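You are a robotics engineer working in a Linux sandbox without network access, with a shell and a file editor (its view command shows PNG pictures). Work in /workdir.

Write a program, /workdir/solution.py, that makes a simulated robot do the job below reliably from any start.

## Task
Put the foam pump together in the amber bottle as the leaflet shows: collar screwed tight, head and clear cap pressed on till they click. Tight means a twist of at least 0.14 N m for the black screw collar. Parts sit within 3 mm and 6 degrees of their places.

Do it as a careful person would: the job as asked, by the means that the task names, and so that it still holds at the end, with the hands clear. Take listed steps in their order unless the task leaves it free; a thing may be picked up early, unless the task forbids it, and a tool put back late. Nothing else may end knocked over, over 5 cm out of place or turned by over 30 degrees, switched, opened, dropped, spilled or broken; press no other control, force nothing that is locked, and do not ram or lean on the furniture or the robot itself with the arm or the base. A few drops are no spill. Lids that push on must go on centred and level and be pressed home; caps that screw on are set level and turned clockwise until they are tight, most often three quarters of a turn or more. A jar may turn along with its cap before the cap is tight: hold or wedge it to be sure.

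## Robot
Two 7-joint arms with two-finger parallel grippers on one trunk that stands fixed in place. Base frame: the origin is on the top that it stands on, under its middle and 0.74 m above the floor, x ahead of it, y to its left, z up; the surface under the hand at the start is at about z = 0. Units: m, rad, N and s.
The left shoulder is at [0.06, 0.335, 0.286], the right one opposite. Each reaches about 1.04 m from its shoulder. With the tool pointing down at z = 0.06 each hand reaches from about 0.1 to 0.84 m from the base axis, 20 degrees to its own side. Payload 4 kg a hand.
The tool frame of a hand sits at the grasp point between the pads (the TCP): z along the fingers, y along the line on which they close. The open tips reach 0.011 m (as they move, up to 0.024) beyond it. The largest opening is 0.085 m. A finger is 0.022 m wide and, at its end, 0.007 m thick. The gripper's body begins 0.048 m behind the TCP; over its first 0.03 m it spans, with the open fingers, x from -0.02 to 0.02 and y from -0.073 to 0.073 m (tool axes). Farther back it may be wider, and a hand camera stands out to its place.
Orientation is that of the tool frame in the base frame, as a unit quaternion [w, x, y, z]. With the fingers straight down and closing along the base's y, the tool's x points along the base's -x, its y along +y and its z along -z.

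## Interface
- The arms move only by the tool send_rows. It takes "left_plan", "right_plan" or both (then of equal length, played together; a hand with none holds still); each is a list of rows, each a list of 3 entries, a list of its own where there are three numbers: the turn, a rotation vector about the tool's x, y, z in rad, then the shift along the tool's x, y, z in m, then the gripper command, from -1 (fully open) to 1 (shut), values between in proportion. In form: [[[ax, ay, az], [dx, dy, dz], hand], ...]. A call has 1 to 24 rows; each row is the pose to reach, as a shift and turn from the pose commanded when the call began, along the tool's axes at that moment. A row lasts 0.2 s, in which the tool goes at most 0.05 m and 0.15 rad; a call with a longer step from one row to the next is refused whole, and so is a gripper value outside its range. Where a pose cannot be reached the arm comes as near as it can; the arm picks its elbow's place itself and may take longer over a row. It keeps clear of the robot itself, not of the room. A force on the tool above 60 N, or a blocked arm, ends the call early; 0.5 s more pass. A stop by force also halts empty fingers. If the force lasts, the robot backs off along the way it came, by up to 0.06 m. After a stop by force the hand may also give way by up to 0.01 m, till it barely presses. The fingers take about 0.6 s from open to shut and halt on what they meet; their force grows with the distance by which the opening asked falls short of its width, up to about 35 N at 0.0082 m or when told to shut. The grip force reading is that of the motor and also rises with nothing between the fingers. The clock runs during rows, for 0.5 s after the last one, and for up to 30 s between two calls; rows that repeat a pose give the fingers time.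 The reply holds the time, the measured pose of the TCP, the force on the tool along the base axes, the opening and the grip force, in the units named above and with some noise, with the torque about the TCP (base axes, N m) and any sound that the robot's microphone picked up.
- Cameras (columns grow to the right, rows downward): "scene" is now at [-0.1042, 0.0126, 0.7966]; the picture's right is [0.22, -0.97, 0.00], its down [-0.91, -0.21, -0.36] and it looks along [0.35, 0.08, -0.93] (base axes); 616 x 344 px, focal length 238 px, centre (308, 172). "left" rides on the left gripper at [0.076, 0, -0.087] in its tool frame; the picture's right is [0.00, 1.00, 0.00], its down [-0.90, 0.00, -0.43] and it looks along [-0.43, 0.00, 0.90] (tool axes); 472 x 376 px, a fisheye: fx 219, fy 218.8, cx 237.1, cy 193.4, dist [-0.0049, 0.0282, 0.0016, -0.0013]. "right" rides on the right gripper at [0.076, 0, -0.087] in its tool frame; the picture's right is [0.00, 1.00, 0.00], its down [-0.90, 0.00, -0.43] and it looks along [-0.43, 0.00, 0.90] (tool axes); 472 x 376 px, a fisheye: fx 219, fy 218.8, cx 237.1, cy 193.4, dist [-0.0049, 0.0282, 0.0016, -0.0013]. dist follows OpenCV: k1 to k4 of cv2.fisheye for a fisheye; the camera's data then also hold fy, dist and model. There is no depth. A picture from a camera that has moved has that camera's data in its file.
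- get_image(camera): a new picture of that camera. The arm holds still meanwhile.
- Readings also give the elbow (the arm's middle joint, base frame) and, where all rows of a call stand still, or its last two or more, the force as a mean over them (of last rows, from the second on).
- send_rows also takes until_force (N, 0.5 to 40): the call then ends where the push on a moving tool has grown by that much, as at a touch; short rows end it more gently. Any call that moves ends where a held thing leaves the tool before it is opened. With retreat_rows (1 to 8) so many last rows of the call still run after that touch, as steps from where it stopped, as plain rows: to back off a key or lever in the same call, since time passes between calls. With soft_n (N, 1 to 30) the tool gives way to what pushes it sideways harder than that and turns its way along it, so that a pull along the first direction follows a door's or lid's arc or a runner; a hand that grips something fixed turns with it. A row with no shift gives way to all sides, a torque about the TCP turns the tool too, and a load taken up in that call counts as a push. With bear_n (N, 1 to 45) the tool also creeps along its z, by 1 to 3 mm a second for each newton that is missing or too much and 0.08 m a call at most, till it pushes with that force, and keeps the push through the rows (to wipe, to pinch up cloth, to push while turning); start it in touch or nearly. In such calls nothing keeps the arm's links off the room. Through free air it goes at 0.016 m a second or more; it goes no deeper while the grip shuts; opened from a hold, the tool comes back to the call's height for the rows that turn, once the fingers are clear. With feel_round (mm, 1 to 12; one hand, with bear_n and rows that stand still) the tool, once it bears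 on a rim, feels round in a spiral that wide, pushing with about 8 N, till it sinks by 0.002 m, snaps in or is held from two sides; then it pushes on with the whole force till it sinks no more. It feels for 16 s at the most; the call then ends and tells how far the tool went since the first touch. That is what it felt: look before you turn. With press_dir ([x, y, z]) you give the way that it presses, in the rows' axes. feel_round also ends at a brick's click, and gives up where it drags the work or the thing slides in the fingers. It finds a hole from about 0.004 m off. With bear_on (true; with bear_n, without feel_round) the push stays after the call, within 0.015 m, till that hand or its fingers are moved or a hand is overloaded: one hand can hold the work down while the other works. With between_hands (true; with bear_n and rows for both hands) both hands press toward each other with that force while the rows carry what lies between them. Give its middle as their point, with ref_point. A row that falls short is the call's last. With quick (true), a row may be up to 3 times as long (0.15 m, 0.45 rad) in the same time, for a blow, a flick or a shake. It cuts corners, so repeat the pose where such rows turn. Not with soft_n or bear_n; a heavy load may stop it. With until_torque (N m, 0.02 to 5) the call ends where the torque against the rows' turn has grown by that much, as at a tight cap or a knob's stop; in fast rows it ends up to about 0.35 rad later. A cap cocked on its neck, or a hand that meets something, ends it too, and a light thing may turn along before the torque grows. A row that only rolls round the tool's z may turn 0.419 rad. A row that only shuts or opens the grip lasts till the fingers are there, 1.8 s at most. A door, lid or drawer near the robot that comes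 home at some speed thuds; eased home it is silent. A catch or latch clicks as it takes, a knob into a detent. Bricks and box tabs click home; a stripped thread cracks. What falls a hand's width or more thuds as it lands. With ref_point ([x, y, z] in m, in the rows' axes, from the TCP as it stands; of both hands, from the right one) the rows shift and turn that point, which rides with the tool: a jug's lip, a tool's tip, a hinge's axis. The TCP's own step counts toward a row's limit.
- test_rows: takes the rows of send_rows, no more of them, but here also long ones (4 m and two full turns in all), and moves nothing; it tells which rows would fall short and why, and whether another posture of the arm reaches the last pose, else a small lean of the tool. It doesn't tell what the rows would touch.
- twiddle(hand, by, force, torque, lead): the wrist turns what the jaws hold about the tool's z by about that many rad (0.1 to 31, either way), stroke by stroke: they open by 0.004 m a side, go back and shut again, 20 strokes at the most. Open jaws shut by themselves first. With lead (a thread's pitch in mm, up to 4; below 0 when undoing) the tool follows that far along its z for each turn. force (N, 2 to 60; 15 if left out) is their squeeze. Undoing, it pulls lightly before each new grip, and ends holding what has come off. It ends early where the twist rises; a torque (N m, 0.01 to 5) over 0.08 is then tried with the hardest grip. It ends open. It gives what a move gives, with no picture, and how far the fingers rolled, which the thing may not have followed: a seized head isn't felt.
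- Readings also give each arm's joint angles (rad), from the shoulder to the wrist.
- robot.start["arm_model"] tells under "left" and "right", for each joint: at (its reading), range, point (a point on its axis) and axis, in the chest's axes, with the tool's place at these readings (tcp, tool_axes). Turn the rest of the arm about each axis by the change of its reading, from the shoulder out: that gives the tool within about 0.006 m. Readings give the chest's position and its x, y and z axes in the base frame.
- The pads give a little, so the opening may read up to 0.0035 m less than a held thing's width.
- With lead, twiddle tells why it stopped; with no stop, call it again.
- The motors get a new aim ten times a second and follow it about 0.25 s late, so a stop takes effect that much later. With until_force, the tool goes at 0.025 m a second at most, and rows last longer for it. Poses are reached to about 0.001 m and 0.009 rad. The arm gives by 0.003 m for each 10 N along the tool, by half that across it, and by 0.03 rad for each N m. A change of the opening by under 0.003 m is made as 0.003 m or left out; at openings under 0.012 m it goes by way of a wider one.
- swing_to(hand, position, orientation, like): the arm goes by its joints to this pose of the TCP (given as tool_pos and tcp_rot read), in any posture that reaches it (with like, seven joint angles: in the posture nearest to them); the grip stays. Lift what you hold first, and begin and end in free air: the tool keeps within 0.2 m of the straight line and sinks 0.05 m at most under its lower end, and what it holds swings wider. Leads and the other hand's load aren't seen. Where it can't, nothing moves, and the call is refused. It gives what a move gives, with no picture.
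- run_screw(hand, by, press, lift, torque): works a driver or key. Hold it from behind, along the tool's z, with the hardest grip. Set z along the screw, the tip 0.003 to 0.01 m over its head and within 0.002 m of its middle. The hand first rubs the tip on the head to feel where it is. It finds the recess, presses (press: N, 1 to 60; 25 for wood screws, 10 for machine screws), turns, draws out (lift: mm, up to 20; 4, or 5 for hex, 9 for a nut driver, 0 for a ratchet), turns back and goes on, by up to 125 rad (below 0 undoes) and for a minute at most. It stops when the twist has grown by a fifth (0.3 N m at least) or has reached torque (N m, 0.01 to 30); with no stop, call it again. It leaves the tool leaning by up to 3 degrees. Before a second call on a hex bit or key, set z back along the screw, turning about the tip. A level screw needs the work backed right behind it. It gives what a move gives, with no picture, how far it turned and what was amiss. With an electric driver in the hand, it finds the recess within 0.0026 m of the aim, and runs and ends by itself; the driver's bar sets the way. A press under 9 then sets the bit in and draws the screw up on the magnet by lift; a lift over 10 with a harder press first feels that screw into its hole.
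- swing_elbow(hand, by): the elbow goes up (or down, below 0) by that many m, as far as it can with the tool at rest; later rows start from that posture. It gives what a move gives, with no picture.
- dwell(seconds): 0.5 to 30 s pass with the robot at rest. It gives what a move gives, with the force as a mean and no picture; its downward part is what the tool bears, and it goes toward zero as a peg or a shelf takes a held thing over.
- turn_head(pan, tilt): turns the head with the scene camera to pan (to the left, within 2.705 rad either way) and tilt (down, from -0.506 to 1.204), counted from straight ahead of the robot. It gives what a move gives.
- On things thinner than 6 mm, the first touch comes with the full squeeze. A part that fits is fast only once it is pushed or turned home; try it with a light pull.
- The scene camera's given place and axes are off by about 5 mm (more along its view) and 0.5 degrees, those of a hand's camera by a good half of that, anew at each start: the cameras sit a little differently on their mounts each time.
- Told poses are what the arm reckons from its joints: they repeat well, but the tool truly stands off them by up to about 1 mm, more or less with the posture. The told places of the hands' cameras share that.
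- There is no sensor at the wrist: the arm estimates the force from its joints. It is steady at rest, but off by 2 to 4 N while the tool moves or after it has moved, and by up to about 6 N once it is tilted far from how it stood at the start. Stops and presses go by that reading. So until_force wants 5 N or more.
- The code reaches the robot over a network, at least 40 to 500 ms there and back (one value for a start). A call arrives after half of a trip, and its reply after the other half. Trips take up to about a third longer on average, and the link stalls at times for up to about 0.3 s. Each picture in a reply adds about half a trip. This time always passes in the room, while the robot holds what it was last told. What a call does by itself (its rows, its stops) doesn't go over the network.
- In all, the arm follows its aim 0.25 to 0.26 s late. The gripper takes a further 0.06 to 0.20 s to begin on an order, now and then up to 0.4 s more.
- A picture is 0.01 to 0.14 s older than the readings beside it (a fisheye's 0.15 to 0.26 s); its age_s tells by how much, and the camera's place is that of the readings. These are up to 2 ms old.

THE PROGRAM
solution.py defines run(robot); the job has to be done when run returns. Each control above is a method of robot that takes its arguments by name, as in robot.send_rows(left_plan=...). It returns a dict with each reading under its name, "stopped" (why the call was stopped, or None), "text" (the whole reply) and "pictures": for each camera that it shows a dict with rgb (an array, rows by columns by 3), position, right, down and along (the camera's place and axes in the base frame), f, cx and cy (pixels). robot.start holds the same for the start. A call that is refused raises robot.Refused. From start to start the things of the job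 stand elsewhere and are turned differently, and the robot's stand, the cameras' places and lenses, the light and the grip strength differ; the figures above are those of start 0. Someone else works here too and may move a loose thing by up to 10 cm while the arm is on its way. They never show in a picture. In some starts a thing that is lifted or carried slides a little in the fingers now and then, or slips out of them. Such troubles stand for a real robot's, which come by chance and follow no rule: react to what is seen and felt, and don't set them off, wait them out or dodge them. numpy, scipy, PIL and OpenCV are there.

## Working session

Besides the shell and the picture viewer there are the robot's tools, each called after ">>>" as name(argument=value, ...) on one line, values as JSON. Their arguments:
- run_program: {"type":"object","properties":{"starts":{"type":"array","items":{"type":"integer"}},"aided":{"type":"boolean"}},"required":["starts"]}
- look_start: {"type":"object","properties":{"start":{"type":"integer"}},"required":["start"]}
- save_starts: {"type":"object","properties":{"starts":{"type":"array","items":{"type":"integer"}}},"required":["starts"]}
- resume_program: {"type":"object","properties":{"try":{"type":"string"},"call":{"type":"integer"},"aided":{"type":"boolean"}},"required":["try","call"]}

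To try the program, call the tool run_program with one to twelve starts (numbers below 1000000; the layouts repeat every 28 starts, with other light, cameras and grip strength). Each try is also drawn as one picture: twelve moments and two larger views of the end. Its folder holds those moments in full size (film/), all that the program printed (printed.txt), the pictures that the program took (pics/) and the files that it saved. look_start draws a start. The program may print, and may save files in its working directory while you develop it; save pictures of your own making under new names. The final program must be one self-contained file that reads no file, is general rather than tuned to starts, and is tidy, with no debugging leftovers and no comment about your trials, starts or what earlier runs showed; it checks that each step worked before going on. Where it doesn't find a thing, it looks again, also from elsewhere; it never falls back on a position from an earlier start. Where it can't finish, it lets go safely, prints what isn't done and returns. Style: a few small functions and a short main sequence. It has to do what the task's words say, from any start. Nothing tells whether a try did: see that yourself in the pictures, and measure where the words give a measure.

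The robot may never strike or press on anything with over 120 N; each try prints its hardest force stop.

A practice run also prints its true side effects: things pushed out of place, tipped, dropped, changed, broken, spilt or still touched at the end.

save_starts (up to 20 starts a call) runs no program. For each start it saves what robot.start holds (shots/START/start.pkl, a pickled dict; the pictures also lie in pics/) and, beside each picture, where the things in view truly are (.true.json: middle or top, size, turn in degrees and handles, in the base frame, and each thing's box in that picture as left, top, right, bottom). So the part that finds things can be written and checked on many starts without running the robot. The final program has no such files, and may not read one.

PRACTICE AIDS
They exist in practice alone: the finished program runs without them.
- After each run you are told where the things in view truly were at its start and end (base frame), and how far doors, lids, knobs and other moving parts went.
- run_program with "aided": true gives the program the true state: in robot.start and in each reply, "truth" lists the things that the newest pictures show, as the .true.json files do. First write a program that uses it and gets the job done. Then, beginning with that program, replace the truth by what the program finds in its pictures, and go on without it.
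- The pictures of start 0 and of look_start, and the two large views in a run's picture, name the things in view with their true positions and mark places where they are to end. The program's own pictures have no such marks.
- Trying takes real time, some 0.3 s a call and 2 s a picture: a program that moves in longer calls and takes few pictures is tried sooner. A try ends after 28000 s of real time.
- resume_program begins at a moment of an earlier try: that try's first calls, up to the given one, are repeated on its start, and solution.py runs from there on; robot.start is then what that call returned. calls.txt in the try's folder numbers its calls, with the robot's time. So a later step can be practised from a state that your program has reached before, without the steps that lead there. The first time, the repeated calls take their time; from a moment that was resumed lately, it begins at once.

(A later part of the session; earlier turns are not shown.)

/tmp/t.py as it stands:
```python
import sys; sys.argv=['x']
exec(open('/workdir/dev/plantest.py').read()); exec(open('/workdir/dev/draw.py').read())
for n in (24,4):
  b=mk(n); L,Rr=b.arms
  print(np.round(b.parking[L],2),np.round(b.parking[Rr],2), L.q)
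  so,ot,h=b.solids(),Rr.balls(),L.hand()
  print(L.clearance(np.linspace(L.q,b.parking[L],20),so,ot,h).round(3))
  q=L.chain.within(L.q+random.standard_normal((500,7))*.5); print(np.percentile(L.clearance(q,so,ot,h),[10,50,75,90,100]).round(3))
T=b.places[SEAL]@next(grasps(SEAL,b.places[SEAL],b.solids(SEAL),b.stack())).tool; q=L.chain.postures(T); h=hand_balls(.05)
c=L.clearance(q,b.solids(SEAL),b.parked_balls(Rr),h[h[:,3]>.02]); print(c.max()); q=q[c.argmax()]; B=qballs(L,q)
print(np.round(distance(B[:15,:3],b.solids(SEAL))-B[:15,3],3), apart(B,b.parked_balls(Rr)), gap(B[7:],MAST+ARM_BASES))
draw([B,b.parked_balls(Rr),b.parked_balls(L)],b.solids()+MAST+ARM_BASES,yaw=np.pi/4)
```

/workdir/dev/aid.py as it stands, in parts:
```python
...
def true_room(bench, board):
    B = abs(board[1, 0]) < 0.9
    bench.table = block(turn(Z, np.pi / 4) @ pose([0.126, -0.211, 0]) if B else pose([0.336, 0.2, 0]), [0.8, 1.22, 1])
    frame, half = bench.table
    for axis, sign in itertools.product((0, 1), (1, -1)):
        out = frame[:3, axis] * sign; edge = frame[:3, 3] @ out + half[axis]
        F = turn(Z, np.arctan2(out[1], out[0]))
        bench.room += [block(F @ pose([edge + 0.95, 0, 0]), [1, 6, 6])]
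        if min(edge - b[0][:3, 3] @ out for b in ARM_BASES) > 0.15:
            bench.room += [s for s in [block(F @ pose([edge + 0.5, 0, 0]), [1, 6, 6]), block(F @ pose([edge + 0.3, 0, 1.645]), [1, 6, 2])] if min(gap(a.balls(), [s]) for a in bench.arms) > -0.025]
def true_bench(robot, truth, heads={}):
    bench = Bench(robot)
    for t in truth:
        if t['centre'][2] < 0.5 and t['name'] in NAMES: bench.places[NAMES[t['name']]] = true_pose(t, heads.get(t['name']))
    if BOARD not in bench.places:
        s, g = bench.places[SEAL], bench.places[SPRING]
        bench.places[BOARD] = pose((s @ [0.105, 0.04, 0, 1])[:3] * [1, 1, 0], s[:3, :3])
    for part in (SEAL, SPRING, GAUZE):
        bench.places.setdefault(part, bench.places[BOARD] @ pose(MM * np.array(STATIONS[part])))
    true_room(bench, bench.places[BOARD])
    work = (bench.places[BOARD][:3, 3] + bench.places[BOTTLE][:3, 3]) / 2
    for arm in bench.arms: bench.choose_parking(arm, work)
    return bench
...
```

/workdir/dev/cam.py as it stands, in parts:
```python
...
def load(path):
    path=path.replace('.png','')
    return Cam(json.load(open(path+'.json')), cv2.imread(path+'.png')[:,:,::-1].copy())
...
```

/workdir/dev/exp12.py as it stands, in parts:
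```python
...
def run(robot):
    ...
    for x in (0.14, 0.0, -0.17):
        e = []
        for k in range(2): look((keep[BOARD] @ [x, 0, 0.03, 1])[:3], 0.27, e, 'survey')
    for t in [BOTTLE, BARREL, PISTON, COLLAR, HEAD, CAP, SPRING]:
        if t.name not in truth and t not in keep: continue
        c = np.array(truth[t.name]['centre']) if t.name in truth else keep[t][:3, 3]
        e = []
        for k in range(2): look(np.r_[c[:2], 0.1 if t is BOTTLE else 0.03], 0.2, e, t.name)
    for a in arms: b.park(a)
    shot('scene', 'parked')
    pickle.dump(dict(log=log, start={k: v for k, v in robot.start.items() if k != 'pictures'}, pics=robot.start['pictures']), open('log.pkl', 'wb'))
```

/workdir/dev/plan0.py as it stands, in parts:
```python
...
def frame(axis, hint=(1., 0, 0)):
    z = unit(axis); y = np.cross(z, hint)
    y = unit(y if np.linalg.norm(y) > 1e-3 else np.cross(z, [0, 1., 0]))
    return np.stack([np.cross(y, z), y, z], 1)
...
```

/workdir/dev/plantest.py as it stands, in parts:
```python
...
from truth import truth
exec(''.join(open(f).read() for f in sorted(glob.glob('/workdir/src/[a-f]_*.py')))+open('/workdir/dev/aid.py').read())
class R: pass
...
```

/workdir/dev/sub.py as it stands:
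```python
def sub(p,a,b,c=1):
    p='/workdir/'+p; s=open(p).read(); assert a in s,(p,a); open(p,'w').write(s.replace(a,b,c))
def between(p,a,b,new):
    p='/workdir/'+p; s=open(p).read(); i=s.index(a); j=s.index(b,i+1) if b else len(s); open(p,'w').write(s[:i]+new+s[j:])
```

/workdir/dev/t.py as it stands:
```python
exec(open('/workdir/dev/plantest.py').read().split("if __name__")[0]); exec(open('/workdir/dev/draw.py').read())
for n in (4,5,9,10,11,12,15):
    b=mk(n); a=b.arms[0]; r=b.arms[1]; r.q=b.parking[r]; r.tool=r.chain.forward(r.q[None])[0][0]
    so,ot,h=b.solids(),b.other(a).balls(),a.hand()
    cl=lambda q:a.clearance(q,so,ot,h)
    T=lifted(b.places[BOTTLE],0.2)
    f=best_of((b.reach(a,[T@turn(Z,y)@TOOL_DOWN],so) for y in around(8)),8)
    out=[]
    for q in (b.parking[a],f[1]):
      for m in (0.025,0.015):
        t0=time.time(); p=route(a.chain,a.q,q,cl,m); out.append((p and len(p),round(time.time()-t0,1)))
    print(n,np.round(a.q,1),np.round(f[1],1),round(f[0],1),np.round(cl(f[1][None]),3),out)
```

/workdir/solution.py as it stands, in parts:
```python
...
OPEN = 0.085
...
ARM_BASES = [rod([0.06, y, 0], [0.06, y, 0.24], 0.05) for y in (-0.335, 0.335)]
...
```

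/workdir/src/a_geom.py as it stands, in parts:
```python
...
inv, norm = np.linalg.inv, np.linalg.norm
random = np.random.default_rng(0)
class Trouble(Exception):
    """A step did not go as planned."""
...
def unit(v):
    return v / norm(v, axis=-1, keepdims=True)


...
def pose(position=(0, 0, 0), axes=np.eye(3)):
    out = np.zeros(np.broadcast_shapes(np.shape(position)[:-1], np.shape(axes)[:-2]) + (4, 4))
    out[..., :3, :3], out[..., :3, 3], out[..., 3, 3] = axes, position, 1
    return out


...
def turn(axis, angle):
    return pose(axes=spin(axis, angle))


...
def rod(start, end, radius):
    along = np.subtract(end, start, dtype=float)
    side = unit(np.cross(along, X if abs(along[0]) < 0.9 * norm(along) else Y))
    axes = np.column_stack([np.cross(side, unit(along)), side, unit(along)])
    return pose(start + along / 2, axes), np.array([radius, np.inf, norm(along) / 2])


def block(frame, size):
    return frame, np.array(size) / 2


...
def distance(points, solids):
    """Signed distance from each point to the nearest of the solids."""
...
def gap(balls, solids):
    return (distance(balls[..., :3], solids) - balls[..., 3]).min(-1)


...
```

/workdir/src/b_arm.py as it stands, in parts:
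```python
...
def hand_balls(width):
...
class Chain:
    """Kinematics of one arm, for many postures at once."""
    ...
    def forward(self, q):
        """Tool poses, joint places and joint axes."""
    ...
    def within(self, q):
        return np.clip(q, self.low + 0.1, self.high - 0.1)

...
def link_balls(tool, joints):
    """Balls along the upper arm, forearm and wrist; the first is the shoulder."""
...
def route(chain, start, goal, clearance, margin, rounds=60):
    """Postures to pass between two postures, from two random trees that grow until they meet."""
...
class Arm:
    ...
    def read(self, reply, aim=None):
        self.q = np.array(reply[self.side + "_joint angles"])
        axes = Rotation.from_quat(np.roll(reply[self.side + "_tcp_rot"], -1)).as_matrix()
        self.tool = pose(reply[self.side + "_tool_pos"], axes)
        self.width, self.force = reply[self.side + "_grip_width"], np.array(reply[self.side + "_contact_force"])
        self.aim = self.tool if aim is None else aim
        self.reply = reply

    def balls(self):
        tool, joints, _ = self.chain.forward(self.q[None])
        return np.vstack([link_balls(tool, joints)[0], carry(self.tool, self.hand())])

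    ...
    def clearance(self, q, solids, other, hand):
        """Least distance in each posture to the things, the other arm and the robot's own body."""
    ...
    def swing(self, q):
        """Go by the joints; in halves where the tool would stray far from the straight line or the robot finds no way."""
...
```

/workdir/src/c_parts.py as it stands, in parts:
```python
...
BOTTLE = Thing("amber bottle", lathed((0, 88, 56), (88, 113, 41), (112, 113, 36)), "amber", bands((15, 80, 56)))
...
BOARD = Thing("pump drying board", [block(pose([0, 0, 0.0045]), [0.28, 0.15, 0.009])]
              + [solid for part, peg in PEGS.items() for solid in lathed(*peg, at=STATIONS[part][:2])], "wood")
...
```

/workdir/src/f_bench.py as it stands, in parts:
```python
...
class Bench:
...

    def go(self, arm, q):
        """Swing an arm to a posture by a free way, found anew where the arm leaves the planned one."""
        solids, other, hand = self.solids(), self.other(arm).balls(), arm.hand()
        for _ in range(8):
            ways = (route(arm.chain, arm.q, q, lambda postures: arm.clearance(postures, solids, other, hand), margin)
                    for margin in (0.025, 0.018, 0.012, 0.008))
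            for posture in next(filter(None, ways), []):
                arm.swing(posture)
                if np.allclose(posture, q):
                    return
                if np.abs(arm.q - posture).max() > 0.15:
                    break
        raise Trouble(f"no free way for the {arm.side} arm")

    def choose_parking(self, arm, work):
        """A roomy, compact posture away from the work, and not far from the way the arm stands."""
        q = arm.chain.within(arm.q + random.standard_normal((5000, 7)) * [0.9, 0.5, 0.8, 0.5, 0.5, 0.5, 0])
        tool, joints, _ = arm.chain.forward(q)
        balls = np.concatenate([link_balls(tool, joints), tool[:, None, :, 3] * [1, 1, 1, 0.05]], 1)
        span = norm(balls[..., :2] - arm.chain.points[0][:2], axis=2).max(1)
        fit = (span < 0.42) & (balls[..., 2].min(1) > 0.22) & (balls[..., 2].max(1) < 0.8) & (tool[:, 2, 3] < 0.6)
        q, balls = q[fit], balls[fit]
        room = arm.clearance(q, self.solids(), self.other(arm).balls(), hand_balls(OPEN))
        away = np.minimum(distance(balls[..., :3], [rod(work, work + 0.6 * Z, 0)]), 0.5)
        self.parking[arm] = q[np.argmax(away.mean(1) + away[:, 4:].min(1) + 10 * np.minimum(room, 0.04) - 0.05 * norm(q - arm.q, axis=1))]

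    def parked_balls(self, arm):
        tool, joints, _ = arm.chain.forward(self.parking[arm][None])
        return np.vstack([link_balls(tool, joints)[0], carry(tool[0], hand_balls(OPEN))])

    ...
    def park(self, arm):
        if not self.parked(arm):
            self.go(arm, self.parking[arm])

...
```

```bash
cd /workdir; python3 - <<'E'
import sys; sys.path.insert(0,'dev')
from sub import *
sub('src/f_bench.py','''    def choose_parking(self''','''    def furnish(self, table):
        """Take the room from the table's outline: an edge far from the arms' bases stands at a wall with a shelf."""
        self.table, (frame, half) = table, table
        for axis, sign in itertools.product((0, 1), (1, -1)):
            out = sign * frame[:3, axis]
            edge, facing = frame[:3, 3] @ out + half[axis], turn(Z, np.arctan2(out[1], out[0]))
            self.room.append(block(facing @ pose([edge + 0.95, 0, 0]), [1, 6, 6]))
            if min(edge - base[:3, 3] @ out for base, _ in ARM_BASES) > 0.15:
                fixtures = block(facing @ pose([edge + 0.5, 0, 0]), [1, 6, 6]), block(facing @ pose([edge + 0.3, 0, 1.645]), [1, 6, 2])
                self.room += [solid for solid in fixtures if min(gap(arm.balls(), [solid]) for arm in self.arms) > -0.025]
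        for arm in self.arms:
            if distance(arm.chain.points[3], self.room) < 0.08:
                (arm.chain.high if arm.q[1] < 0 else arm.chain.low)[1] = 0

    def choose_parking(self''')
between('dev/aid.py','    bench.table = block','def true_bench','''    bench.furnish(block(turn(Z, np.pi / 4) @ pose([0.126, -0.211, 0]) if B else pose([0.336, 0.2, 0]), [0.8, 1.22, 1]))
''')
E
python3 dev/t.py; python3 -c "
import pickle,numpy as np
print(pickle.load(open('/workdir/shots/5/start.pkl','rb'))['arm_model']['left']['range'])
for n in range(28):
    s=pickle.load(open(f'/workdir/shots/{n}/start.pkl','rb')); print(n,np.round(s['left_joint angles'][:3],1),np.round(s['right_joint angles'][:3],1),end=' | ')"
```

```text
4 [-1.8 -0.4 -1.6  2.  -0.4  1.2 -2.8] [-1.5 -0.8 -2.5  1.1 -0.5  1.4 -2.7] 0.7 [0.018] [(1, 0.0), (1, 0.0), (6, 0.2), (3, 0.1)]
5 [-1.8 -0.5 -1.5  2.  -0.5  1.2 -2.7] [-2.4 -1.1  1.7  1.3  1.1  1.6 -1.3] 0.4 [0.015] [(4, 0.2), (4, 0.1), (7, 0.4), (8, 0.6)]
9 [-1.8 -0.7 -1.3  2.  -0.7  1.4 -2.5] [-2.3 -1.1  1.7  1.2  1.1  1.6 -1.2] 0.5 [0.005] [(None, 2.7), (None, 2.7), (7, 0.6), (7, 0.3)]
10 [-1.8 -0.7 -1.3  2.  -0.7  1.4 -2.5] [-2.3 -1.1  1.6  1.4  1.1  1.6 -2.1] 0.5 [0.005] [(None, 2.9), (None, 2.8), (9, 1.3), (6, 1.2)]
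11 [-1.7 -1.  -1.2  1.4 -1.1  1.9 -3.1] [-2.4 -1.1  1.6  1.3  1.1  1.6 -2.3] 0.4 [0.049] [(3, 0.1), (3, 0.1), (6, 0.2), (3, 0.1)]
12 [-1.8 -0.7 -1.3  2.  -0.7  1.4 -2.4] [-2.4 -1.1  1.6  1.3  1.1  1.6 -2.4] 0.4 [0.044] [(1, 0.0), (1, 0.0), (7, 0.8), (6, 0.5)]
15 [-1.8 -0.6 -1.4  2.  -0.6  1.3 -2.6] [-2.3 -1.1  1.7  1.3  1.1  1.6 -1.3] 0.4 [0.014] [(None, 2.5), (None, 2.6), (6, 1.2), (7, 0.5)]
[[-3.05433, 3.05433], [-2.19911, 2.19911], [-3.05433, 3.05433], [0.03491, 2.53073], [-3.05433, 3.05433], [-2.04204, 2.04204], [-3.05433, 3.05433]]
0 [-0.   0.3 -0.7] [-0.4  0.5 -1. ] | 1 [ 0.3  0.2 -0.4] [-0.2  0.3 -0.8] | 2 [ 0.1  0.4 -0.6] [-0.6  0.3 -1.2] | 3 [-0.   0.3 -0.5] [-0.1  0.3 -0.8] | 4 [-1.8 -0.4 -1.6] [0.2 0.4 0.9] | 5 [-1.8 -0.5 -1.5] [-0.4  0.3  0.3] | 6 [-0.1  0.2 -0.6] [-0.3  0.3 -0.9] | 7 [ 0.2  0.3 -0.5] [-0.7  0.5 -1.5] | 8 [ 0.1  0.4 -0.6] [-0.7  0.6 -1.4] | 9 [-1.8 -0.7 -1.3] [-0.3  0.2  0.4] | 10 [-1.8 -0.7 -1.3] [-0.   0.1  0.5] | 11 [-1.7 -1.  -1.2] [-0.5  0.4  0.4] | 12 [-1.8 -0.7 -1.3] [0.3 0.2 0.8] | 13 [-0.2  0.3 -0.8] [-0.2  0.3 -0.8] | 14 [-0.1  0.3 -0.7] [-0.5  0.6 -1.2] | 15 [-1.8 -0.6 -1.4] [-0.5  0.3  0.2] | 16 [ 0.4  0.2 -0.3] [ 2.  -0.5  1.2] | 17 [-0.5  0.4 -1.2] [ 0.   0.4 -0.7] | 18 [-0.2  0.2 -0.7] [-0.1  0.4 -0.7] | 19 [-0.1  0.2 -0.6] [-0.6  0.3 -1.3] | 20 [-0.1  0.3 -0.6] [-0.1  0.3 -0.7] | 21 [ 0.4  0.2 -0.3] [-0.4  0.3 -1. ] | 22 [ 0.4  0.4 -0.3] [-0.7  0.3 -1.3] | 23 [ 0.1  0.4 -0.6] [-0.2  0.3 -0.8] | 24 [ 0.1  0.4 -0.6] [-0.4  0.3 -1. ] | 25 [-0.1  0.3 -0.6] [-0.1  0.4 -0.7] | 26 [-0.3  0.4 -1.1] [-0.8  0.4 -1.5] | 27 [-0.1  0.2 -0.7] [-0.2  0.3 -0.8] | 
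```

```bash
cd /workdir; python3 - <<'E'
import sys; sys.path.insert(0,'dev')
from sub import *
between('src/f_bench.py','    def go(self','    def furnish','''    def way(self, arm, q, margins=(0.025, 0.018, 0.012, 0.008), rounds=60):
        solids, other, hand = self.solids(), self.other(arm).balls(), arm.hand()
        ways = (route(arm.chain, arm.q, q, lambda postures: arm.clearance(postures, solids, other, hand), margin, rounds) for margin in margins)
        return next(filter(None, ways), [])

    def go(self, arm, q):
        """Swing an arm to a posture by a free way, found anew where the arm leaves the planned one."""
        for _ in range(4):
            for posture in self.way(arm, q):
                arm.swing(posture)
                if np.allclose(posture, q):
                    return
                if np.abs(arm.q - posture).max() > 0.15:
                    break
        raise Trouble(f"no free way for the {arm.side} arm")

''')
between('src/f_bench.py','    def choose_parking','    def parked_balls','''    def choose_parking(self, arm):
        """A roomy, compact posture away from the work, and easy to get to from the way the arm stands."""
        q = arm.chain.within(arm.q + random.standard_normal((5000, 7)) * [0.9, 0.5, 0.8, 0.5, 0.5, 0.5, 0])
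        tool, joints, _ = arm.chain.forward(q)
        balls = np.concatenate([link_balls(tool, joints), tool[:, None, :, 3] * [1, 1, 1, 0.05]], 1)
        span = norm(balls[..., :2] - arm.chain.points[0][:2], axis=2).max(1)
        fit = (span < 0.42) & (balls[..., 2].min(1) > 0.22) & (balls[..., 2].max(1) < 0.8) & (tool[:, 2, 3] < 0.6)
        q, balls = q[fit], balls[fit]
        room = arm.clearance(q, self.solids(), self.other(arm).balls(), hand_balls(OPEN))
        work = (self.places[BOARD][:3, 3] + self.places[BOTTLE][:3, 3]) / 2
        away = np.minimum(distance(balls[..., :3], [rod(work, work + 0.6 * Z, 0)]), 0.5)
        merit = away.mean(1) + away[:, 4:].min(1) + 10 * np.minimum(room, 0.04) - 0.05 * norm(q - arm.q, axis=1)
        self.parking[arm] = next((own for own in q[np.argsort(-merit)[:30]] if self.way(arm, own, [0.02], 5)), arm.q)

''')
sub('dev/aid.py',"""    work = (bench.places[BOARD][:3, 3] + bench.places[BOTTLE][:3, 3]) / 2
    for arm in bench.arms: bench.choose_parking(arm, work)""","    for arm in bench.arms: bench.choose_parking(arm)")
sub('dev/exp12.py',"    for a in arms: b.park(a)\n","    for a in arms:\n        try: b.park(a)\n        except Trouble as e: print(e)\n")
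E
python3 dev/t.py | cut -d']' -f4-; dev/build.sh dev/aid.py dev/exp12.py; rm -rf runs/041_start{5,9,10,12}
```

```text
 [(1, 0.0), (1, 0.0), (6, 0.2), (3, 0.1)]
 [(1, 0.0), (1, 0.0), (8, 1.1), (5, 0.5)]
 [(2, 0.0), (2, 0.0), (9, 1.1), (6, 0.3)]
 [(2, 0.1), (2, 0.0), (8, 0.6), (6, 0.5)]
 [(3, 0.1), (3, 0.1), (7, 0.4), (5, 0.2)]
 [(1, 0.0), (1, 0.0), (7, 0.6), (7, 0.4)]
 [(2, 0.0), (2, 0.0), (6, 0.7), (8, 0.7)]
```

>>> run_program(starts=[5,9,10,12,14,15,16,17,18], aided=true)

```text
start 5: the program crashed; ended at 820 s after 1525 calls; force stops 0; side effects: none; picture: runs/042_start5/film.png
truly, at the start (base frame, m): amber bottle middle [0.166, -0.217, 0.057], turned -41.0 degrees; neck seal middle [0.193, -0.337, 0.026], turned -49.0 degrees; pump barrel middle [0.391, -0.444, 0.072], turned -49.0 degrees; pump spring middle [0.239, -0.39, 0.035], turned -49.0 degrees; teal piston middle [0.211, -0.232, 0.009], turned 21.0 degrees; yellow gauze insert middle [0.284, -0.443, 0.031], turned -49.0 degrees; black screw collar middle [0.329, -0.306, 0.025], turned 82.0 degrees; white pump head middle [0.258, -0.421, 0.02], turned -122.0 degrees; clear dust cap middle [0.345, -0.391, 0.036], turned -49.0 degrees; leaflet middle [0.299, 0.044, 0.133], turned -49.0 degrees; pump drying board middle [0.292, -0.391, 0.047], turned -49.0 degrees
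truly, at the end (base frame, m): amber bottle middle [0.166, -0.217, 0.057], turned -41.0 degrees; pump barrel middle [0.388, -0.445, 0.072], turned -47.0 degrees; teal piston middle [0.206, -0.234, 0.01], turned 20.0 degrees; black screw collar middle [0.325, -0.305, 0.024], turned 78.0 degrees; clear dust cap middle [0.34, -0.394, 0.036], turned -47.0 degrees; leaflet middle [0.231, -0.019, 0.133], turned -66.0 degrees; pump drying board middle [0.287, -0.395, 0.047], turned -47.0 degrees
 File "solution.py", line 334, in swing
    self.swing(q)
    ~~~~~~~~~~^^^
  File "solution.py", line 742, in logged_swing
    try: _swing(self, q)
         ~~~~~~^^^^^^^^^
  File "solution.py", line 334, in swing
    self.swing(q)
    ~~~~~~~~~~^^^
  File "solution.py", line 742, in logged_swing
    try: _swing(self, q)
         ~~~~~~^^^^^^^^^
  File "solution.py", line 334, in swing
    self.swing(q)
    ~~~~~~~~~~^^^
  File "solution.py", line 742, in logged_swing
    try: _swing(self, q)
         ~~~~~~^^^^^^^^^
  File "solution.py", line 333, in swing
    self.swing((self.q + q) / 2)
    ~~~~~~~~~~^^^^^^^^^^^^^^^^^^
  File "solution.py", line 742, in logged_swing
    try: _swing(self, q)
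         ~~~~~~^^^^^^^^^
  File "solution.py", line 332, in swing
    return require(self.move(tools[-1]), f"the {self.side} arm finds no way")
                   ~~~~~~~~~^^^^^^^^^^^
  File "solution.py", line 343, in move
    reply = self.robot.send_rows(**{self.side + "_plan": rows}, **({"until_force": touch} if touch else {}))
    ~~~~~~~~~^^^^^^^^^^^^^^^^^^^^^^^^^^^^^^^^^^^^^^^^^^^^^^^^^^^^^^^^^^^^^^^^^^^^^^^^^^^^^^^^^^^^
    for chunk in iterable:
                 ^^^^^^^^
    yield from _iterencode_dict(o, _current_indent_level)
    yield from chunks
    yield from chunks
    yield from chunks
    yield from chunks
    yield buf + _floatstr(value)
                ~~~~~~~~~^^^^^^^
RecursionError: maximum recursion depth exceeded

start 9: the program ran to its end; ended at 144 s after 52 calls; force stops 0; side effects: none; picture: runs/042_start9/film.png
truly, at the start (base frame, m): amber bottle middle [0.159, -0.229, 0.057], turned -50.0 degrees; neck seal middle [0.205, -0.357, 0.026], turned -39.0 degrees; pump barrel middle [0.489, -0.403, 0.012], turned -145.0 degrees; pump spring middle [0.259, -0.401, 0.035], turned -39.0 degrees; teal piston middle [0.245, -0.309, 0.035], turned -60.0 degrees; black screw collar middle [0.31, -0.339, 0.028], turned -39.0 degrees; white pump head middle [0.359, -0.511, 0.02], turned 125.0 degrees; clear dust cap middle [0.364, -0.383, 0.036], turned -39.0 degrees; leaflet middle [0.319, -0.018, 0.133], turned -43.0 degrees; pump drying board middle [0.312, -0.392, 0.047], turned -39.0 degrees
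truly, at the end (base frame, m): amber bottle middle [0.159, -0.229, 0.057], turned -50.0 degrees; neck seal middle [0.205, -0.357, 0.026], turned -39.0 degrees; pump barrel middle [0.489, -0.403, 0.012], turned -145.0 degrees; pump spring middle [0.259, -0.401, 0.035], turned -39.0 degrees; teal piston middle [0.245, -0.309, 0.035], turned -60.0 degrees; yellow gauze insert middle [0.314, -0.445, 0.031], turned -39.0 degrees; black screw collar middle [0.31, -0.339, 0.028], turned -39.0 degrees; white pump head middle [0.359, -0.511, 0.02], turned 125.0 degrees; clear dust cap middle [0.364, -0.383, 0.036], turned -39.0 degrees; leaflet middle [0.319, -0.018, 0.133], turned -43.0 degrees
swing right [-0.75 -0.06 -0.39  1.72  0.41  1.53 -0.89] [-0.34 -1.06  0.75  1.48  0.04  1.5  -2.41] got [-0.22  0.21  0.27  0.01 -0.34  0.05  0.36] [-0.025 -0.576  0.59 ] 143.2
swing right [-0.92  0.95 -1.32  1.98  0.79  1.57  0.6 ] [-0.34 -1.06  0.75  1.48  0.04  1.5  -2.41] got [-0.22  0.21  0.27  0.01 -0.34  0.05  0.36] [-0.025 -0.576  0.59 ] 143.2

start 10: the program ran to its end; ended at 132 s after 54 calls; force stops 0; side effects: none; picture: runs/042_start10/film.png
truly, at the start (base frame, m): amber bottle middle [0.121, -0.206, 0.057], turned -51.0 degrees; neck seal middle [0.183, -0.351, 0.026], turned -47.0 degrees; pump barrel middle [0.385, -0.45, 0.072], turned -47.0 degrees; pump spring middle [0.231, -0.402, 0.035], turned -47.0 degrees; teal piston middle [0.241, -0.327, 0.035], turned -39.0 degrees; black screw collar middle [0.29, -0.348, 0.028], turned -47.0 degrees; white pump head middle [0.38, -0.539, 0.015], turned -23.0 degrees; clear dust cap middle [0.337, -0.399, 0.036], turned -47.0 degrees; leaflet middle [0.312, -0.025, 0.133], turned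 -39.0 degrees; pump drying board middle [0.284, -0.4, 0.047], turned -47.0 degrees
truly, at the end (base frame, m): amber bottle middle [0.121, -0.206, 0.057], turned -51.0 degrees; neck seal middle [0.184, -0.351, 0.026], turned -47.0 degrees; pump barrel middle [0.387, -0.448, 0.072], turned -47.0 degrees; teal piston middle [0.242, -0.327, 0.035], turned -38.0 degrees; black screw collar middle [0.291, -0.347, 0.028], turned -47.0 degrees; white pump head middle [0.38, -0.539, 0.015], turned -23.0 degrees; clear dust cap middle [0.339, -0.398, 0.036], turned -47.0 degrees
FAILED swing left [-2.43 -1.23 -0.46  2.31 -0.35  1.12 -2.56] [-2.61 -1.46  0.12  2.27 -0.21  0.97 -2.47] [[ 0.085  0.515  0.348]
 [-0.02   0.41   0.493]]
survey the left arm was stopped: stopped (left hand): the arm was blocked (forearm on something outside); the commanded pose is now the measured one
FAILED swing left [-2.85 -1.31  0.21  2.29 -0.52  1.19 -2.05] [-2.61 -1.46  0.12  2.27 -0.21  0.97 -2.47] [[-0.002  0.46   0.457]
 [-0.02   0.41   0.493]]
survey the left arm was stopped: stopped (left hand): the arm was blocked (forearm on something outside); the commanded pose is now the measured one
swing right [-0.61 -0.29  0.24  1.9   0.02  0.99 -0.5 ] [ 0.21 -1.05  1.05  1.59 -0.02  1.07 -2.61] got [-0.17  0.34  0.37  0.   -0.57  0.16  0.51] [ 0.142 -0.721  0.568] 131.8
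swing right [-1.43  0.46 -0.57  2.2   0.06  0.92  1.61] [ 0.21 -1.05  1.05  1.59 -0.02  1.07 -2.61] got [-0.17  0.34  0.37  0.   -0.57  0.16  0.51] [ 0.142 -0.721  0.568] 131.8

start 12: the program ran to its end; ended at 120 s after 52 calls; force stops 0; side effects: none; picture: runs/042_start12/film.png
truly, at the start (base frame, m): amber bottle middle [0.166, -0.204, 0.057], turned -27.0 degrees; neck seal middle [0.19, -0.35, 0.026], turned -40.0 degrees; pump barrel middle [0.403, -0.422, 0.072], turned -40.0 degrees; pump spring middle [0.244, -0.395, 0.035], turned -40.0 degrees; teal piston middle [0.268, -0.266, 0.035], turned -13.0 degrees; black screw collar middle [0.295, -0.333, 0.028], turned -40.0 degrees; white pump head middle [0.437, -0.551, 0.011], turned -16.0 degrees; clear dust cap middle [0.349, -0.378, 0.036], turned -40.0 degrees; leaflet middle [0.267, 0.049, 0.133], turned -32.0 degrees; pump drying board middle [0.297, -0.386, 0.047], turned -40.0 degrees
truly, at the end (base frame, m): amber bottle middle [0.166, -0.204, 0.057], turned -27.0 degrees; neck seal middle [0.19, -0.35, 0.026], turned -40.0 degrees; pump barrel middle [0.403, -0.422, 0.072], turned -40.0 degrees; pump spring middle [0.244, -0.395, 0.035], turned -40.0 degrees; teal piston middle [0.268, -0.266, 0.035], turned -13.0 degrees; yellow gauze insert middle [0.298, -0.439, 0.031], turned -40.0 degrees; black screw collar middle [0.295, -0.333, 0.028], turned -40.0 degrees; white pump head middle [0.437, -0.551, 0.011], turned -16.0 degrees; clear dust cap middle [0.349, -0.378, 0.036], turned -40.0 degrees; leaflet middle [0.267, 0.049, 0.133], turned -32.0 degrees

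start 14: the program ran to its end; ended at 152 s after 60 calls; force stops 0; side effects: none; picture: runs/042_start14/film.png
truly, at the start (base frame, m): amber bottle middle [0.152, 0.178, 0.057], turned -112.0 degrees; neck seal middle [0.112, 0.015, 0.026], turned -90.0 degrees; pump barrel middle [0.192, -0.195, 0.072], turned -90.0 degrees; pump spring middle [0.112, -0.055, 0.035], turned -90.0 degrees; teal piston middle [0.218, 0.006, 0.035], turned -45.0 degrees; yellow gauze insert middle [0.112, -0.125, 0.031], turned -90.0 degrees; black screw collar middle [0.192, -0.055, 0.028], turned -90.0 degrees; white pump head middle [0.058, -0.148, 0.013], turned -129.0 degrees; clear dust cap middle [0.192, -0.125, 0.036], turned -90.0 degrees; leaflet middle [0.418, 0.293, 0.133], turned -104.0 degrees
truly, at the end (base frame, m): amber bottle middle [0.152, 0.178, 0.057], turned -112.0 degrees; neck seal middle [0.112, 0.015, 0.026], turned -90.0 degrees; pump barrel middle [0.192, -0.195, 0.072], turned -90.0 degrees; pump spring middle [0.112, -0.055, 0.035], turned -90.0 degrees; teal piston middle [0.218, 0.006, 0.035], turned -45.0 degrees; yellow gauze insert middle [0.112, -0.125, 0.031], turned -90.0 degrees; black screw collar middle [0.192, -0.055, 0.028], turned -90.0 degrees; white pump head middle [0.058, -0.148, 0.013], turned -129.0 degrees; clear dust cap middle [0.192, -0.125, 0.036], turned -90.0 degrees; leaflet middle [0.418, 0.293, 0.133], turned -104.0 degrees

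start 15: the program ran to its end; ended at 116 s after 51 calls; force stops 0; side effects: none; picture: runs/042_start15/film.png
truly, at the start (base frame, m): amber bottle middle [0.163, -0.221, 0.057], turned -42.0 degrees; neck seal middle [0.202, -0.335, 0.026], turned -48.0 degrees; pump barrel middle [0.424, -0.419, 0.017], turned -171.0 degrees; pump spring middle [0.248, -0.388, 0.035], turned -48.0 degrees; teal piston middle [0.281, -0.266, 0.035], turned -84.0 degrees; yellow gauze insert middle [0.295, -0.44, 0.031], turned -48.0 degrees; black screw collar middle [0.308, -0.334, 0.028], turned -48.0 degrees; white pump head middle [0.346, -0.461, 0.02], turned 77.0 degrees; clear dust cap middle [0.355, -0.387, 0.036], turned -48.0 degrees; leaflet middle [0.333, -0.001, 0.133], turned -38.0 degrees; pump drying board middle [0.301, -0.387, 0.047], turned -48.0 degrees
truly, at the end (base frame, m): amber bottle middle [0.163, -0.221, 0.057], turned -42.0 degrees; neck seal middle [0.202, -0.335, 0.026], turned -48.0 degrees; pump barrel middle [0.424, -0.419, 0.017], turned -171.0 degrees; teal piston middle [0.281, -0.266, 0.035], turned -84.0 degrees; black screw collar middle [0.308, -0.334, 0.028], turned -48.0 degrees; white pump head middle [0.346, -0.461, 0.02], turned 77.0 degrees; clear dust cap middle [0.355, -0.387, 0.036], turned -48.0 degrees; leaflet middle [0.333, -0.001, 0.133], turned -38.0 degrees

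start 16: the program ran to its end; ended at 146 s after 54 calls; force stops 0; side effects: none; picture: runs/042_start16/film.png
truly, at the start (base frame, m): amber bottle middle [0.154, 0.119, 0.057], turned -113.0 degrees; neck seal middle [0.112, 0.015, 0.026], turned -90.0 degrees; pump barrel middle [0.209, -0.22, 0.017], turned 89.0 degrees; pump spring middle [0.112, -0.055, 0.035], turned -90.0 degrees; teal piston middle [0.172, -0.003, 0.035], turned -2.0 degrees; yellow gauze insert middle [0.112, -0.125, 0.031], turned -90.0 degrees; black screw collar middle [0.156, -0.063, 0.028], turned -5.0 degrees; white pump head middle [0.217, -0.045, 0.021], turned -159.0 degrees; clear dust cap middle [0.244, -0.133, 0.032], turned 8.0 degrees; leaflet middle [0.443, 0.29, 0.133], turned -87.0 degrees; pump drying board middle [0.152, -0.09, 0.047], turned -90.0 degrees
truly, at the end (base frame, m): amber bottle middle [0.154, 0.119, 0.057], turned -113.0 degrees; neck seal middle [0.112, 0.015, 0.026], turned -90.0 degrees; pump barrel middle [0.209, -0.22, 0.017], turned 89.0 degrees; pump spring middle [0.112, -0.055, 0.035], turned -90.0 degrees; teal piston middle [0.172, -0.003, 0.035], turned -2.0 degrees; yellow gauze insert middle [0.112, -0.125, 0.031], turned -90.0 degrees; black screw collar middle [0.156, -0.063, 0.028], turned -5.0 degrees; white pump head middle [0.217, -0.045, 0.021], turned -159.0 degrees; clear dust cap middle [0.244, -0.133, 0.032], turned 8.0 degrees

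start 17: the program ran to its end; ended at 210 s after 78 calls; force stops 0; side effects: none; picture: runs/042_start17/film.png
truly, at the start (base frame, m): amber bottle middle [0.156, 0.174, 0.057], turned -57.0 degrees; neck seal middle [0.112, 0.015, 0.026], turned -90.0 degrees; pump barrel middle [0.135, -0.195, 0.02], turned -132.0 degrees; pump spring middle [0.112, -0.055, 0.035], turned -90.0 degrees; teal piston middle [0.269, 0.07, 0.009], turned -32.0 degrees; yellow gauze insert middle [0.112, -0.125, 0.031], turned -90.0 degrees; black screw collar middle [0.247, -0.045, 0.023], turned -86.0 degrees; white pump head middle [0.063, -0.243, 0.011], turned -151.0 degrees; clear dust cap middle [0.192, -0.125, 0.036], turned -90.0 degrees; leaflet middle [0.448, 0.166, 0.133], turned -79.0 degrees; pump drying board middle [0.152, -0.09, 0.047], turned -90.0 degrees
truly, at the end (base frame, m): amber bottle middle [0.156, 0.174, 0.057], turned -57.0 degrees; neck seal middle [0.112, 0.015, 0.026], turned -90.0 degrees; pump barrel middle [0.135, -0.195, 0.02], turned -132.0 degrees; pump spring middle [0.112, -0.055, 0.035], turned -90.0 degrees; teal piston middle [0.269, 0.07, 0.009], turned -32.0 degrees; yellow gauze insert middle [0.112, -0.125, 0.031], turned -90.0 degrees; black screw collar middle [0.247, -0.045, 0.023], turned -86.0 degrees; white pump head middle [0.063, -0.243, 0.011], turned -151.0 degrees; clear dust cap middle [0.192, -0.125, 0.036], turned -90.0 degrees
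swing left [-0.7   0.78  0.2   2.26  0.92  1.73  1.89] [-0.94  0.99  0.47  2.43  1.05  1.75  2.38] got [-0.12 -0.04 -0.17 -0.   -3.16 -3.63 -3.22] [-0.109  0.542  0.408] 209.4
swing left [-0.45  0.57 -0.06  2.1   0.78  1.7   1.41] [-0.94  0.99  0.47  2.43  1.05  1.75  2.38] got [-0.12 -0.04 -0.17 -0.   -3.16 -3.63 -3.22] [-0.109  0.542  0.408] 209.4

start 18: the program ran to its end; ended at 131 s after 63 calls; force stops 0; side effects: none; picture: runs/042_start18/film.png
truly, at the start (base frame, m): amber bottle middle [0.195, 0.173, 0.057], turned -65.0 degrees; neck seal middle [0.112, 0.015, 0.026], turned -90.0 degrees; pump barrel middle [0.221, -0.224, 0.017], turned 132.0 degrees; pump spring middle [0.112, -0.055, 0.035], turned -90.0 degrees; teal piston middle [0.188, 0.101, 0.01], turned 7.0 degrees; yellow gauze insert middle [0.112, -0.125, 0.031], turned -90.0 degrees; black screw collar middle [0.212, -0.02, 0.028], turned -114.0 degrees; white pump head middle [0.085, -0.227, 0.019], turned -76.0 degrees; clear dust cap middle [0.192, -0.125, 0.036], turned -90.0 degrees; leaflet middle [0.446, 0.271, 0.133], turned -84.0 degrees; pump drying board middle [0.152, -0.09, 0.047], turned -90.0 degrees
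truly, at the end (base frame, m): amber bottle middle [0.195, 0.173, 0.057], turned -65.0 degrees; neck seal middle [0.112, 0.015, 0.026], turned -90.0 degrees; pump barrel middle [0.221, -0.224, 0.017], turned 132.0 degrees; pump spring middle [0.112, -0.055, 0.035], turned -90.0 degrees; teal piston middle [0.188, 0.101, 0.01], turned 7.0 degrees; yellow gauze insert middle [0.112, -0.125, 0.031], turned -90.0 degrees; black screw collar middle [0.212, -0.02, 0.028], turned -114.0 degrees; white pump head middle [0.085, -0.227, 0.019], turned -76.0 degrees; clear dust cap middle [0.192, -0.125, 0.036], turned -90.0 degrees
```

```bash
cd /workdir
head -c 1500 runs/042_start5/printed.txt; cat > dev/t.py <<'E'
import pickle, numpy as np, sys
exec(open('src/a_geom.py').read()+open('src/b_arm.py').read())
rows=[]
for s in (1,13,21,27):
    L=pickle.load(open(f'runs/030_start{s}/log.pkl','rb')); st=pickle.load(open(f'shots/{s}/start.pkl','rb'))
    ch={k:Chain(st,k) for k in ('left','right')}
    for side,q0,q,got,oq,why,t in L:
        if why: continue
        c=ch[side]; tl,j,pv=c.forward(np.array([q,got]))
        J=np.concatenate([np.cross(pv[0],tl[0,:3,3]-j[0]),pv[0]],1).T
        n=np.linalg.svd(J)[2][-1]
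        e=(c.forward((q+1e-3*n)[None])[1][0,3]-j[0,3])/1e-3
        if e[2]<0: n,e=-n,-e
        rows.append((np.abs(got-q).max(),(got-q)@n,side,q,j[0,3],j[1,3]-j[0,3],tl[0,:3,3],np.abs(q-q0).max(),n,q0))
rows.sort(key=lambda r:-r[0])
print(np.round(np.percentile([r[0] for r in rows],[25,50,75,90,95,99]),3))
for r in rows[:22]: print('%.2f %5.2f'%r[:2],r[2][0],np.round(r[3],1),'elb',np.round(r[4],2),np.round(r[5],2),'tcp',np.round(r[6],2),'%.1f'%r[7])
d=np.array([r[1] for r in rows]); ok=np.abs(d)<1
F=np.array([np.r_[r[8]*r[3], r[8]*(r[3]-r[9]), r[8]*(1 if r[2]=='left' else -1),r[8]] for r in rows])
for name,cols in (('q',range(7)),('dq',range(7,14)),('q+const',list(range(7))+list(range(14,28))),('all',range(28))):
    A=F[ok][:,list(cols)]; w=np.linalg.lstsq(A,d[ok],rcond=None)[0]; print(name,d[ok].std().round(3),(d[ok]-A@w).std().round(3),np.round(w[:7],3))
E
python3 dev/t.py
```

```text
swing right [-0.51 -0.82 -0.13  2.    0.49  1.24 -0.85] [-0.68 -1.5   0.31  1.92  0.84  1.4  -2.4 ] got [-0.79  0.64  0.8   0.02 -1.2  -0.35  1.36] [-0.197 -0.507  0.486] 42.6
swing right [-0.28 -0.13 -0.57  2.08  0.17  1.1   0.65] [-0.68 -1.5   0.31  1.92  0.84  1.4  -2.4 ] got [-0.79  0.64  0.8   0.02 -1.2  -0.35  1.36] [-0.197 -0.507  0.486] 42.6
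Traceback (most recent call last):
  File "solution.py", line 327, in swing
    reply = self.robot.swing_to(hand=self.side, position=line[-1].tolist(), orientation=quaternion.tolist(), like=q.tolist())
Refused: it found no way there; nothing moved

During handling of the above exception, another exception occurred:

Traceback (most recent call last):
  File "solution.py", line 776, in run
    for k in range(2): look((keep[BOARD] @ [x, 0, 0.03, 1])[:3], 0.27, e, 'survey')
                       ~~~~^^^^^^^^^^^^^^^^^^^^^^^^^^^^^^^^^^^^^^^^^^^^^^^^^^^^^^^^
  File "solution.py", line 771, in look
    try: b.send(plan[1], plan[2])
         ~~~~~~^^^^^^^^^^^^^^^^^^
  File "solution.py", line 613, in send
    self.go(arm, q)
1.80  2.25 l [-0.8  0.6 -2.3  1.  -0.5  0.7  3. ] elb [0.2  0.51 0.64] [-0.14 -0.25  0.06] tcp [0.28 0.05 1.  ] 0.9
1.69  0.59 r [-0.7  0.8 -2.7  1.1  1.2  0.4  2.6] elb [ 0.29 -0.53  0.57] [-0.25  0.16  0.13] tcp [ 0.4  -0.2   1.07] 0.9
1.08  1.61 l [ 0.5 -0.6 -0.1  1.1  0.6  1.2  2.3] elb [-0.15  0.45  0.63] [0.2  0.08 0.02] tcp [0.28 0.37 0.91] 0.8
0.67  1.06 r [-0.2  1.  -2.1  1.9 -0.9  1.4  2.4] elb [ 0.4  -0.41  0.52] [-0.18 -0.01  0.14] tcp [-0.   -0.19  0.66] 0.8
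0.54  0.68 l [ 0.4 -0.7 -0.4  1.1  0.2  0.6  2.7] elb [-0.2   0.45  0.6 ] [0.05 0.04 0.02] tcp [0.03 0.12 1.04] 0.7
0.52  0.88 r [-0.8  1.2 -1.7  1.6 -0.4  0.9  2.7] elb [ 0.31 -0.63  0.46] [-0.05  0.06  0.11] tcp [ 0.47 -0.09  0.54] 1.2
0.36  0.58 r [-0.3 -0.6 -0.5  1.2 -0.1  1.6  3. ] elb [-0.16 -0.26  0.63] [ 0.03 -0.08  0.02] tcp [ 0.26 -0.2   0.65] 0.5
0.30  0.42 l [-0.2  0.  -0.6  1.6  0.6  1.7  2.9] elb [0.06 0.34 0.71] [-0. -0.  0.] tcp [0.36 0.4  0.44] 0.8
0.27 -0.38 l [-0.8 -0.  -0.5  2.   0.5  0.9  2.2] elb [0.05 0.33 0.71] [ 0.  0. -0.] tcp [0.4  0.54 0.32] 1.1
0.23  0.32 l [ 0.3  0.  -0.5  1.4 -0.7  1.3  2.5] elb [0.06 0.34 0.71] [ 0.  0. -0.] tcp [ 0.26 -0.1   0.56] 1.0
0.23 -0.32 l [-1.   0.  -1.1  1.5 -0.4  1.6  2.6] elb [0.05 0.33 0.71] [ 0.  0. -0.] tcp [0.35 0.18 0.45] 0.8
0.21  0.28 r [-1.2  0.  -1.1  1.2  0.3  1.5  2.6] elb [ 0.05 -0.34  0.71] [0. 0. 0.] tcp [ 0.48 -0.44  0.56] 1.0
0.19  0.25 l [-0.5  0.  -1.   1.2 -0.4  1.5  2.4] elb [0.07 0.34 0.71] [-0. -0.  0.] tcp [0.39 0.03 0.58] 0.8
0.19 -0.24 l [-1.8  0.2 -2.7  1.2 -0.1  1.2  2. ] elb [0.02 0.4  0.7 ] [ 0.01  0.01 -0.  ] tcp [ 0.33 -0.02  0.66] 0.8
0.18 -0.25 r [-0.4  0.  -0.1  1.7  1.3  1.6  2.6] elb [ 0.07 -0.34  0.71] [-0. -0. -0.] tcp [ 0.27 -0.7   0.57] 1.4
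0.17  0.23 r [-1.3 -0.   0.9  1.3  0.4  1.8  1.9] elb [ 0.05 -0.32  0.71] [ 0. -0.  0.] tcp [-0.24 -0.51  0.52] 0.7
0.16 -0.23 r [ 0.6  0.  -0.3  1.2  2.2  1.7  2.7] elb [ 0.06 -0.34  0.71] [ 0.  0. -0.] tcp [ 0.36 -0.33  0.99] 1.0
0.16  0.22 r [-1.4 -0.  -0.2  1.8 -0.6  1.6  2.6] elb [ 0.05 -0.32  0.71] [0. 0. 0.] tcp [ 0.29 -0.5   0.39] 0.9
0.15 -0.22 l [ 0.4 -0.   0.2  0.8  0.9  1.7  3. ] elb [0.06 0.34 0.71] [ 0. -0.  0.] tcp [0.43 0.49 0.76] 1.1
0.15  0.21 l [-0.8  0.  -1.   1.1  0.1  1.8  2.4] elb [0.06 0.34 0.71] [ 0. -0.  0.] tcp [0.41 0.26 0.54] 0.9
0.15  0.19 r [-1.3 -0.1 -0.9  1.6  0.2  1.9  2.4] elb [ 0.04 -0.28  0.7 ] [-0.   -0.01  0.  ] tcp [ 0.22 -0.44  0.44] 0.8
0.15 -0.20 r [ 0.5  0.  -0.2  0.8  1.8  1.9  2.2] elb [ 0.08 -0.33  0.71] [ 0. -0. -0.] tcp [ 0.33 -0.47  0.89] 1.1
q 0.098 0.084 [-0.049 -0.114 -0.056 -0.083 -0.023 -0.036 -0.054]
dq 0.098 0.091 [-0.067 -0.112 -0.05   0.045 -0.068 -0.115 -0.1  ]
q+const 0.098 0.083 [-0.046 -0.116 -0.05   0.194 -0.032 -0.092 -0.102]
all 0.098 0.079 [-0.028 -0.083 -0.033  0.264 -0.024 -0.037 -0.067]
```

```bash
cd /workdir; cat > dev/t.py <<'E'
import pickle, numpy as np, sys
exec(open('src/a_geom.py').read()+open('src/b_arm.py').read())
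def swivel(j):
    line=unit(j[5]-j[1]); e=j[3]-j[1]; e=e-line*(e@line); up=unit(Z-line*line[2]); return np.arctan2(e@np.cross(line,up),e@up), np.arcsin(line[2])
rows=[]
def add(c,side,q,got):
    tl,j,pv=c.forward(np.array([q,got])); (a,el),(b,_)=swivel(j[0]),swivel(j[1]); sg=1 if side=='left' else -1
    rows.append((sg*a,sg*((b-a+np.pi)%(2*np.pi)-np.pi),el,norm(j[1,3]-j[0,3]),j[0,3,2],q,side))
for s in (1,13,21,27):
    L=pickle.load(open(f'runs/030_start{s}/log.pkl','rb')); st=pickle.load(open(f'shots/{s}/start.pkl','rb'))
    ch={k:Chain(st,k) for k in ('left','right')}
    for side,q0,q,got,oq,why,t in L:
        if not why: add(ch[side],side,q,got)
im=np.full((500,1500,3),255,np.uint8)
for k,(idx,lo,hi) in enumerate(((0,-3.2,3.2),(2,-0.5,1.6),(4,0.4,0.72))):
    cv2.line(im,(500*k,250),(500*k+490,250),(0,0,0)); cv2.putText(im,f'{idx}:{lo}..{hi}',(500*k,20),0,.5,(0,0,0))
    for r in rows: cv2.circle(im,(int(500*k+490*(r[idx]-lo)/(hi-lo)),int(250-np.clip(r[1],-.6,.6)*400)),2,(255,0,0) if r[6]=='left' else (0,0,255),-1)
cv2.imwrite('pics/m.png',im)
n=len(rows)
add(ch['right'],'right',np.array([-0.34,-1.06,0.75,1.48,0.04,1.5,-2.41]),np.array([-0.34,-1.06,0.75,1.48,0.04,1.5,-2.41])+[-0.22,0.21,0.27,0.01,-0.34,0.05,0.36])
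add(ch['right'],'right',np.array([0.21,-1.05,1.05,1.59,-0.02,1.07,-2.61]),np.array([0.21,-1.05,1.05,1.59,-0.02,1.07,-2.61])+[-0.17,0.34,0.37,0,-0.57,0.16,0.51])
add(ch['right'],'right',np.array([-0.68,-1.5,0.31,1.92,0.84,1.4,-2.4]),np.array([-0.68,-1.5,0.31,1.92,0.84,1.4,-2.4])+[-0.79,0.64,0.8,0.02,-1.2,-0.35,1.36])
add(ch['left'],'left',np.array([-2.61,-1.46,0.12,2.27,-0.21,0.97,-2.47]),np.array([-2.85,-1.31,0.21,2.29,-0.52,1.19,-2.05]))
add(ch['right'],'right',np.array([1.42,1.14,-0.27,1.42,-1.58,-1.28,2.23]),np.array([1.42,1.14,-0.27,1.42,-1.58,-1.28,2.23])+[0.33,-0.01,0.59,0.02,-0.41,0.39,0.1])
add(ch['left'],'left',np.array([-1.12,1.42,-1.79,2.23,-0.31,0.77,1.97]),np.array([-1.12,1.42,-1.79,2.23,-0.31,0.77,1.97])+[-0.04,-0.19,0.17,0,-0.26,0.12,0.31])
for r in rows[n:]+sorted(rows[:n],key=lambda r:-r[3])[:14]: print(np.round(r[:5],2),np.round(r[5],1),r[6])
E
python3 dev/t.py
```

```text
[-1.98  0.49  0.89  0.11  0.5 ] [-0.3 -1.1  0.8  1.5  0.   1.5 -2.4] right
[-1.63  0.6   0.74  0.15  0.5 ] [ 0.2 -1.   1.   1.6 -0.   1.1 -2.6] right
[-2.73  1.46  0.79  0.38  0.32] [-0.7 -1.5  0.3  1.9  0.8  1.4 -2.4] right
[-2.98  0.22  0.94  0.12  0.33] [-2.6 -1.5  0.1  2.3 -0.2  1.  -2.5] left
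[-0.27  0.54 -0.13  0.13  0.46] [ 1.4  1.1 -0.3  1.4 -1.6 -1.3  2.2] right
[-1.62  0.26  0.31  0.08  0.36] [-1.1  1.4 -1.8  2.2 -0.3  0.8  2. ] left
[-2.41  2.17  1.13  0.33  0.57] [-0.7  0.8 -2.7  1.1  1.2  0.4  2.6] right
[-1.52  1.91  1.15  0.29  0.64] [-0.8  0.6 -2.3  1.  -0.5  0.7  3. ] left
[-1.5   0.82  0.78  0.23  0.52] [-0.2  1.  -2.1  1.9 -0.9  1.4  2.4] right
[ 2.85 -1.22  1.42  0.22  0.63] [ 0.5 -0.6 -0.1  1.1  0.6  1.2  2.3] left
[-1.45  0.53  0.44  0.14  0.46] [-0.8  1.2 -1.7  1.6 -0.4  0.9  2.7] right
[ 1.63 -0.43  1.29  0.09  0.63] [-0.3 -0.6 -0.5  1.2 -0.1  1.6  3. ] right
[ 2.23 -0.36  1.21  0.07  0.6 ] [ 0.4 -0.7 -0.4  1.1  0.2  0.6  2.7] left
[-0.62  0.12 -0.21  0.04  0.46] [-0.3  1.2 -0.6  2.   1.5  1.9  2.3] right
[0.1  0.1  0.82 0.03 0.71] [-0.6 -0.1 -1.5  1.9 -1.4  0.8  2.7] left
[-0.58  0.1   0.58  0.03  0.66] [-0.5  0.5 -1.3  2.1  1.2  1.9  2.4] left
[-0.27 -0.1   0.82  0.03  0.7 ] [ 0.   0.2 -1.4  1.8 -0.9  1.9  2. ] left
[-0.03 -0.09  0.75  0.03  0.71] [-1.   0.  -1.5  2.2 -0.6  1.4  2.8] left
[-1.11 -0.1   0.07  0.03  0.43] [-0.8  1.2 -1.2  1.9  0.5  1.   3. ] right
[-1.16  0.1   0.33  0.03  0.49] [-2.1  1.1 -1.4  1.7  0.9  1.9  2.2] right
```

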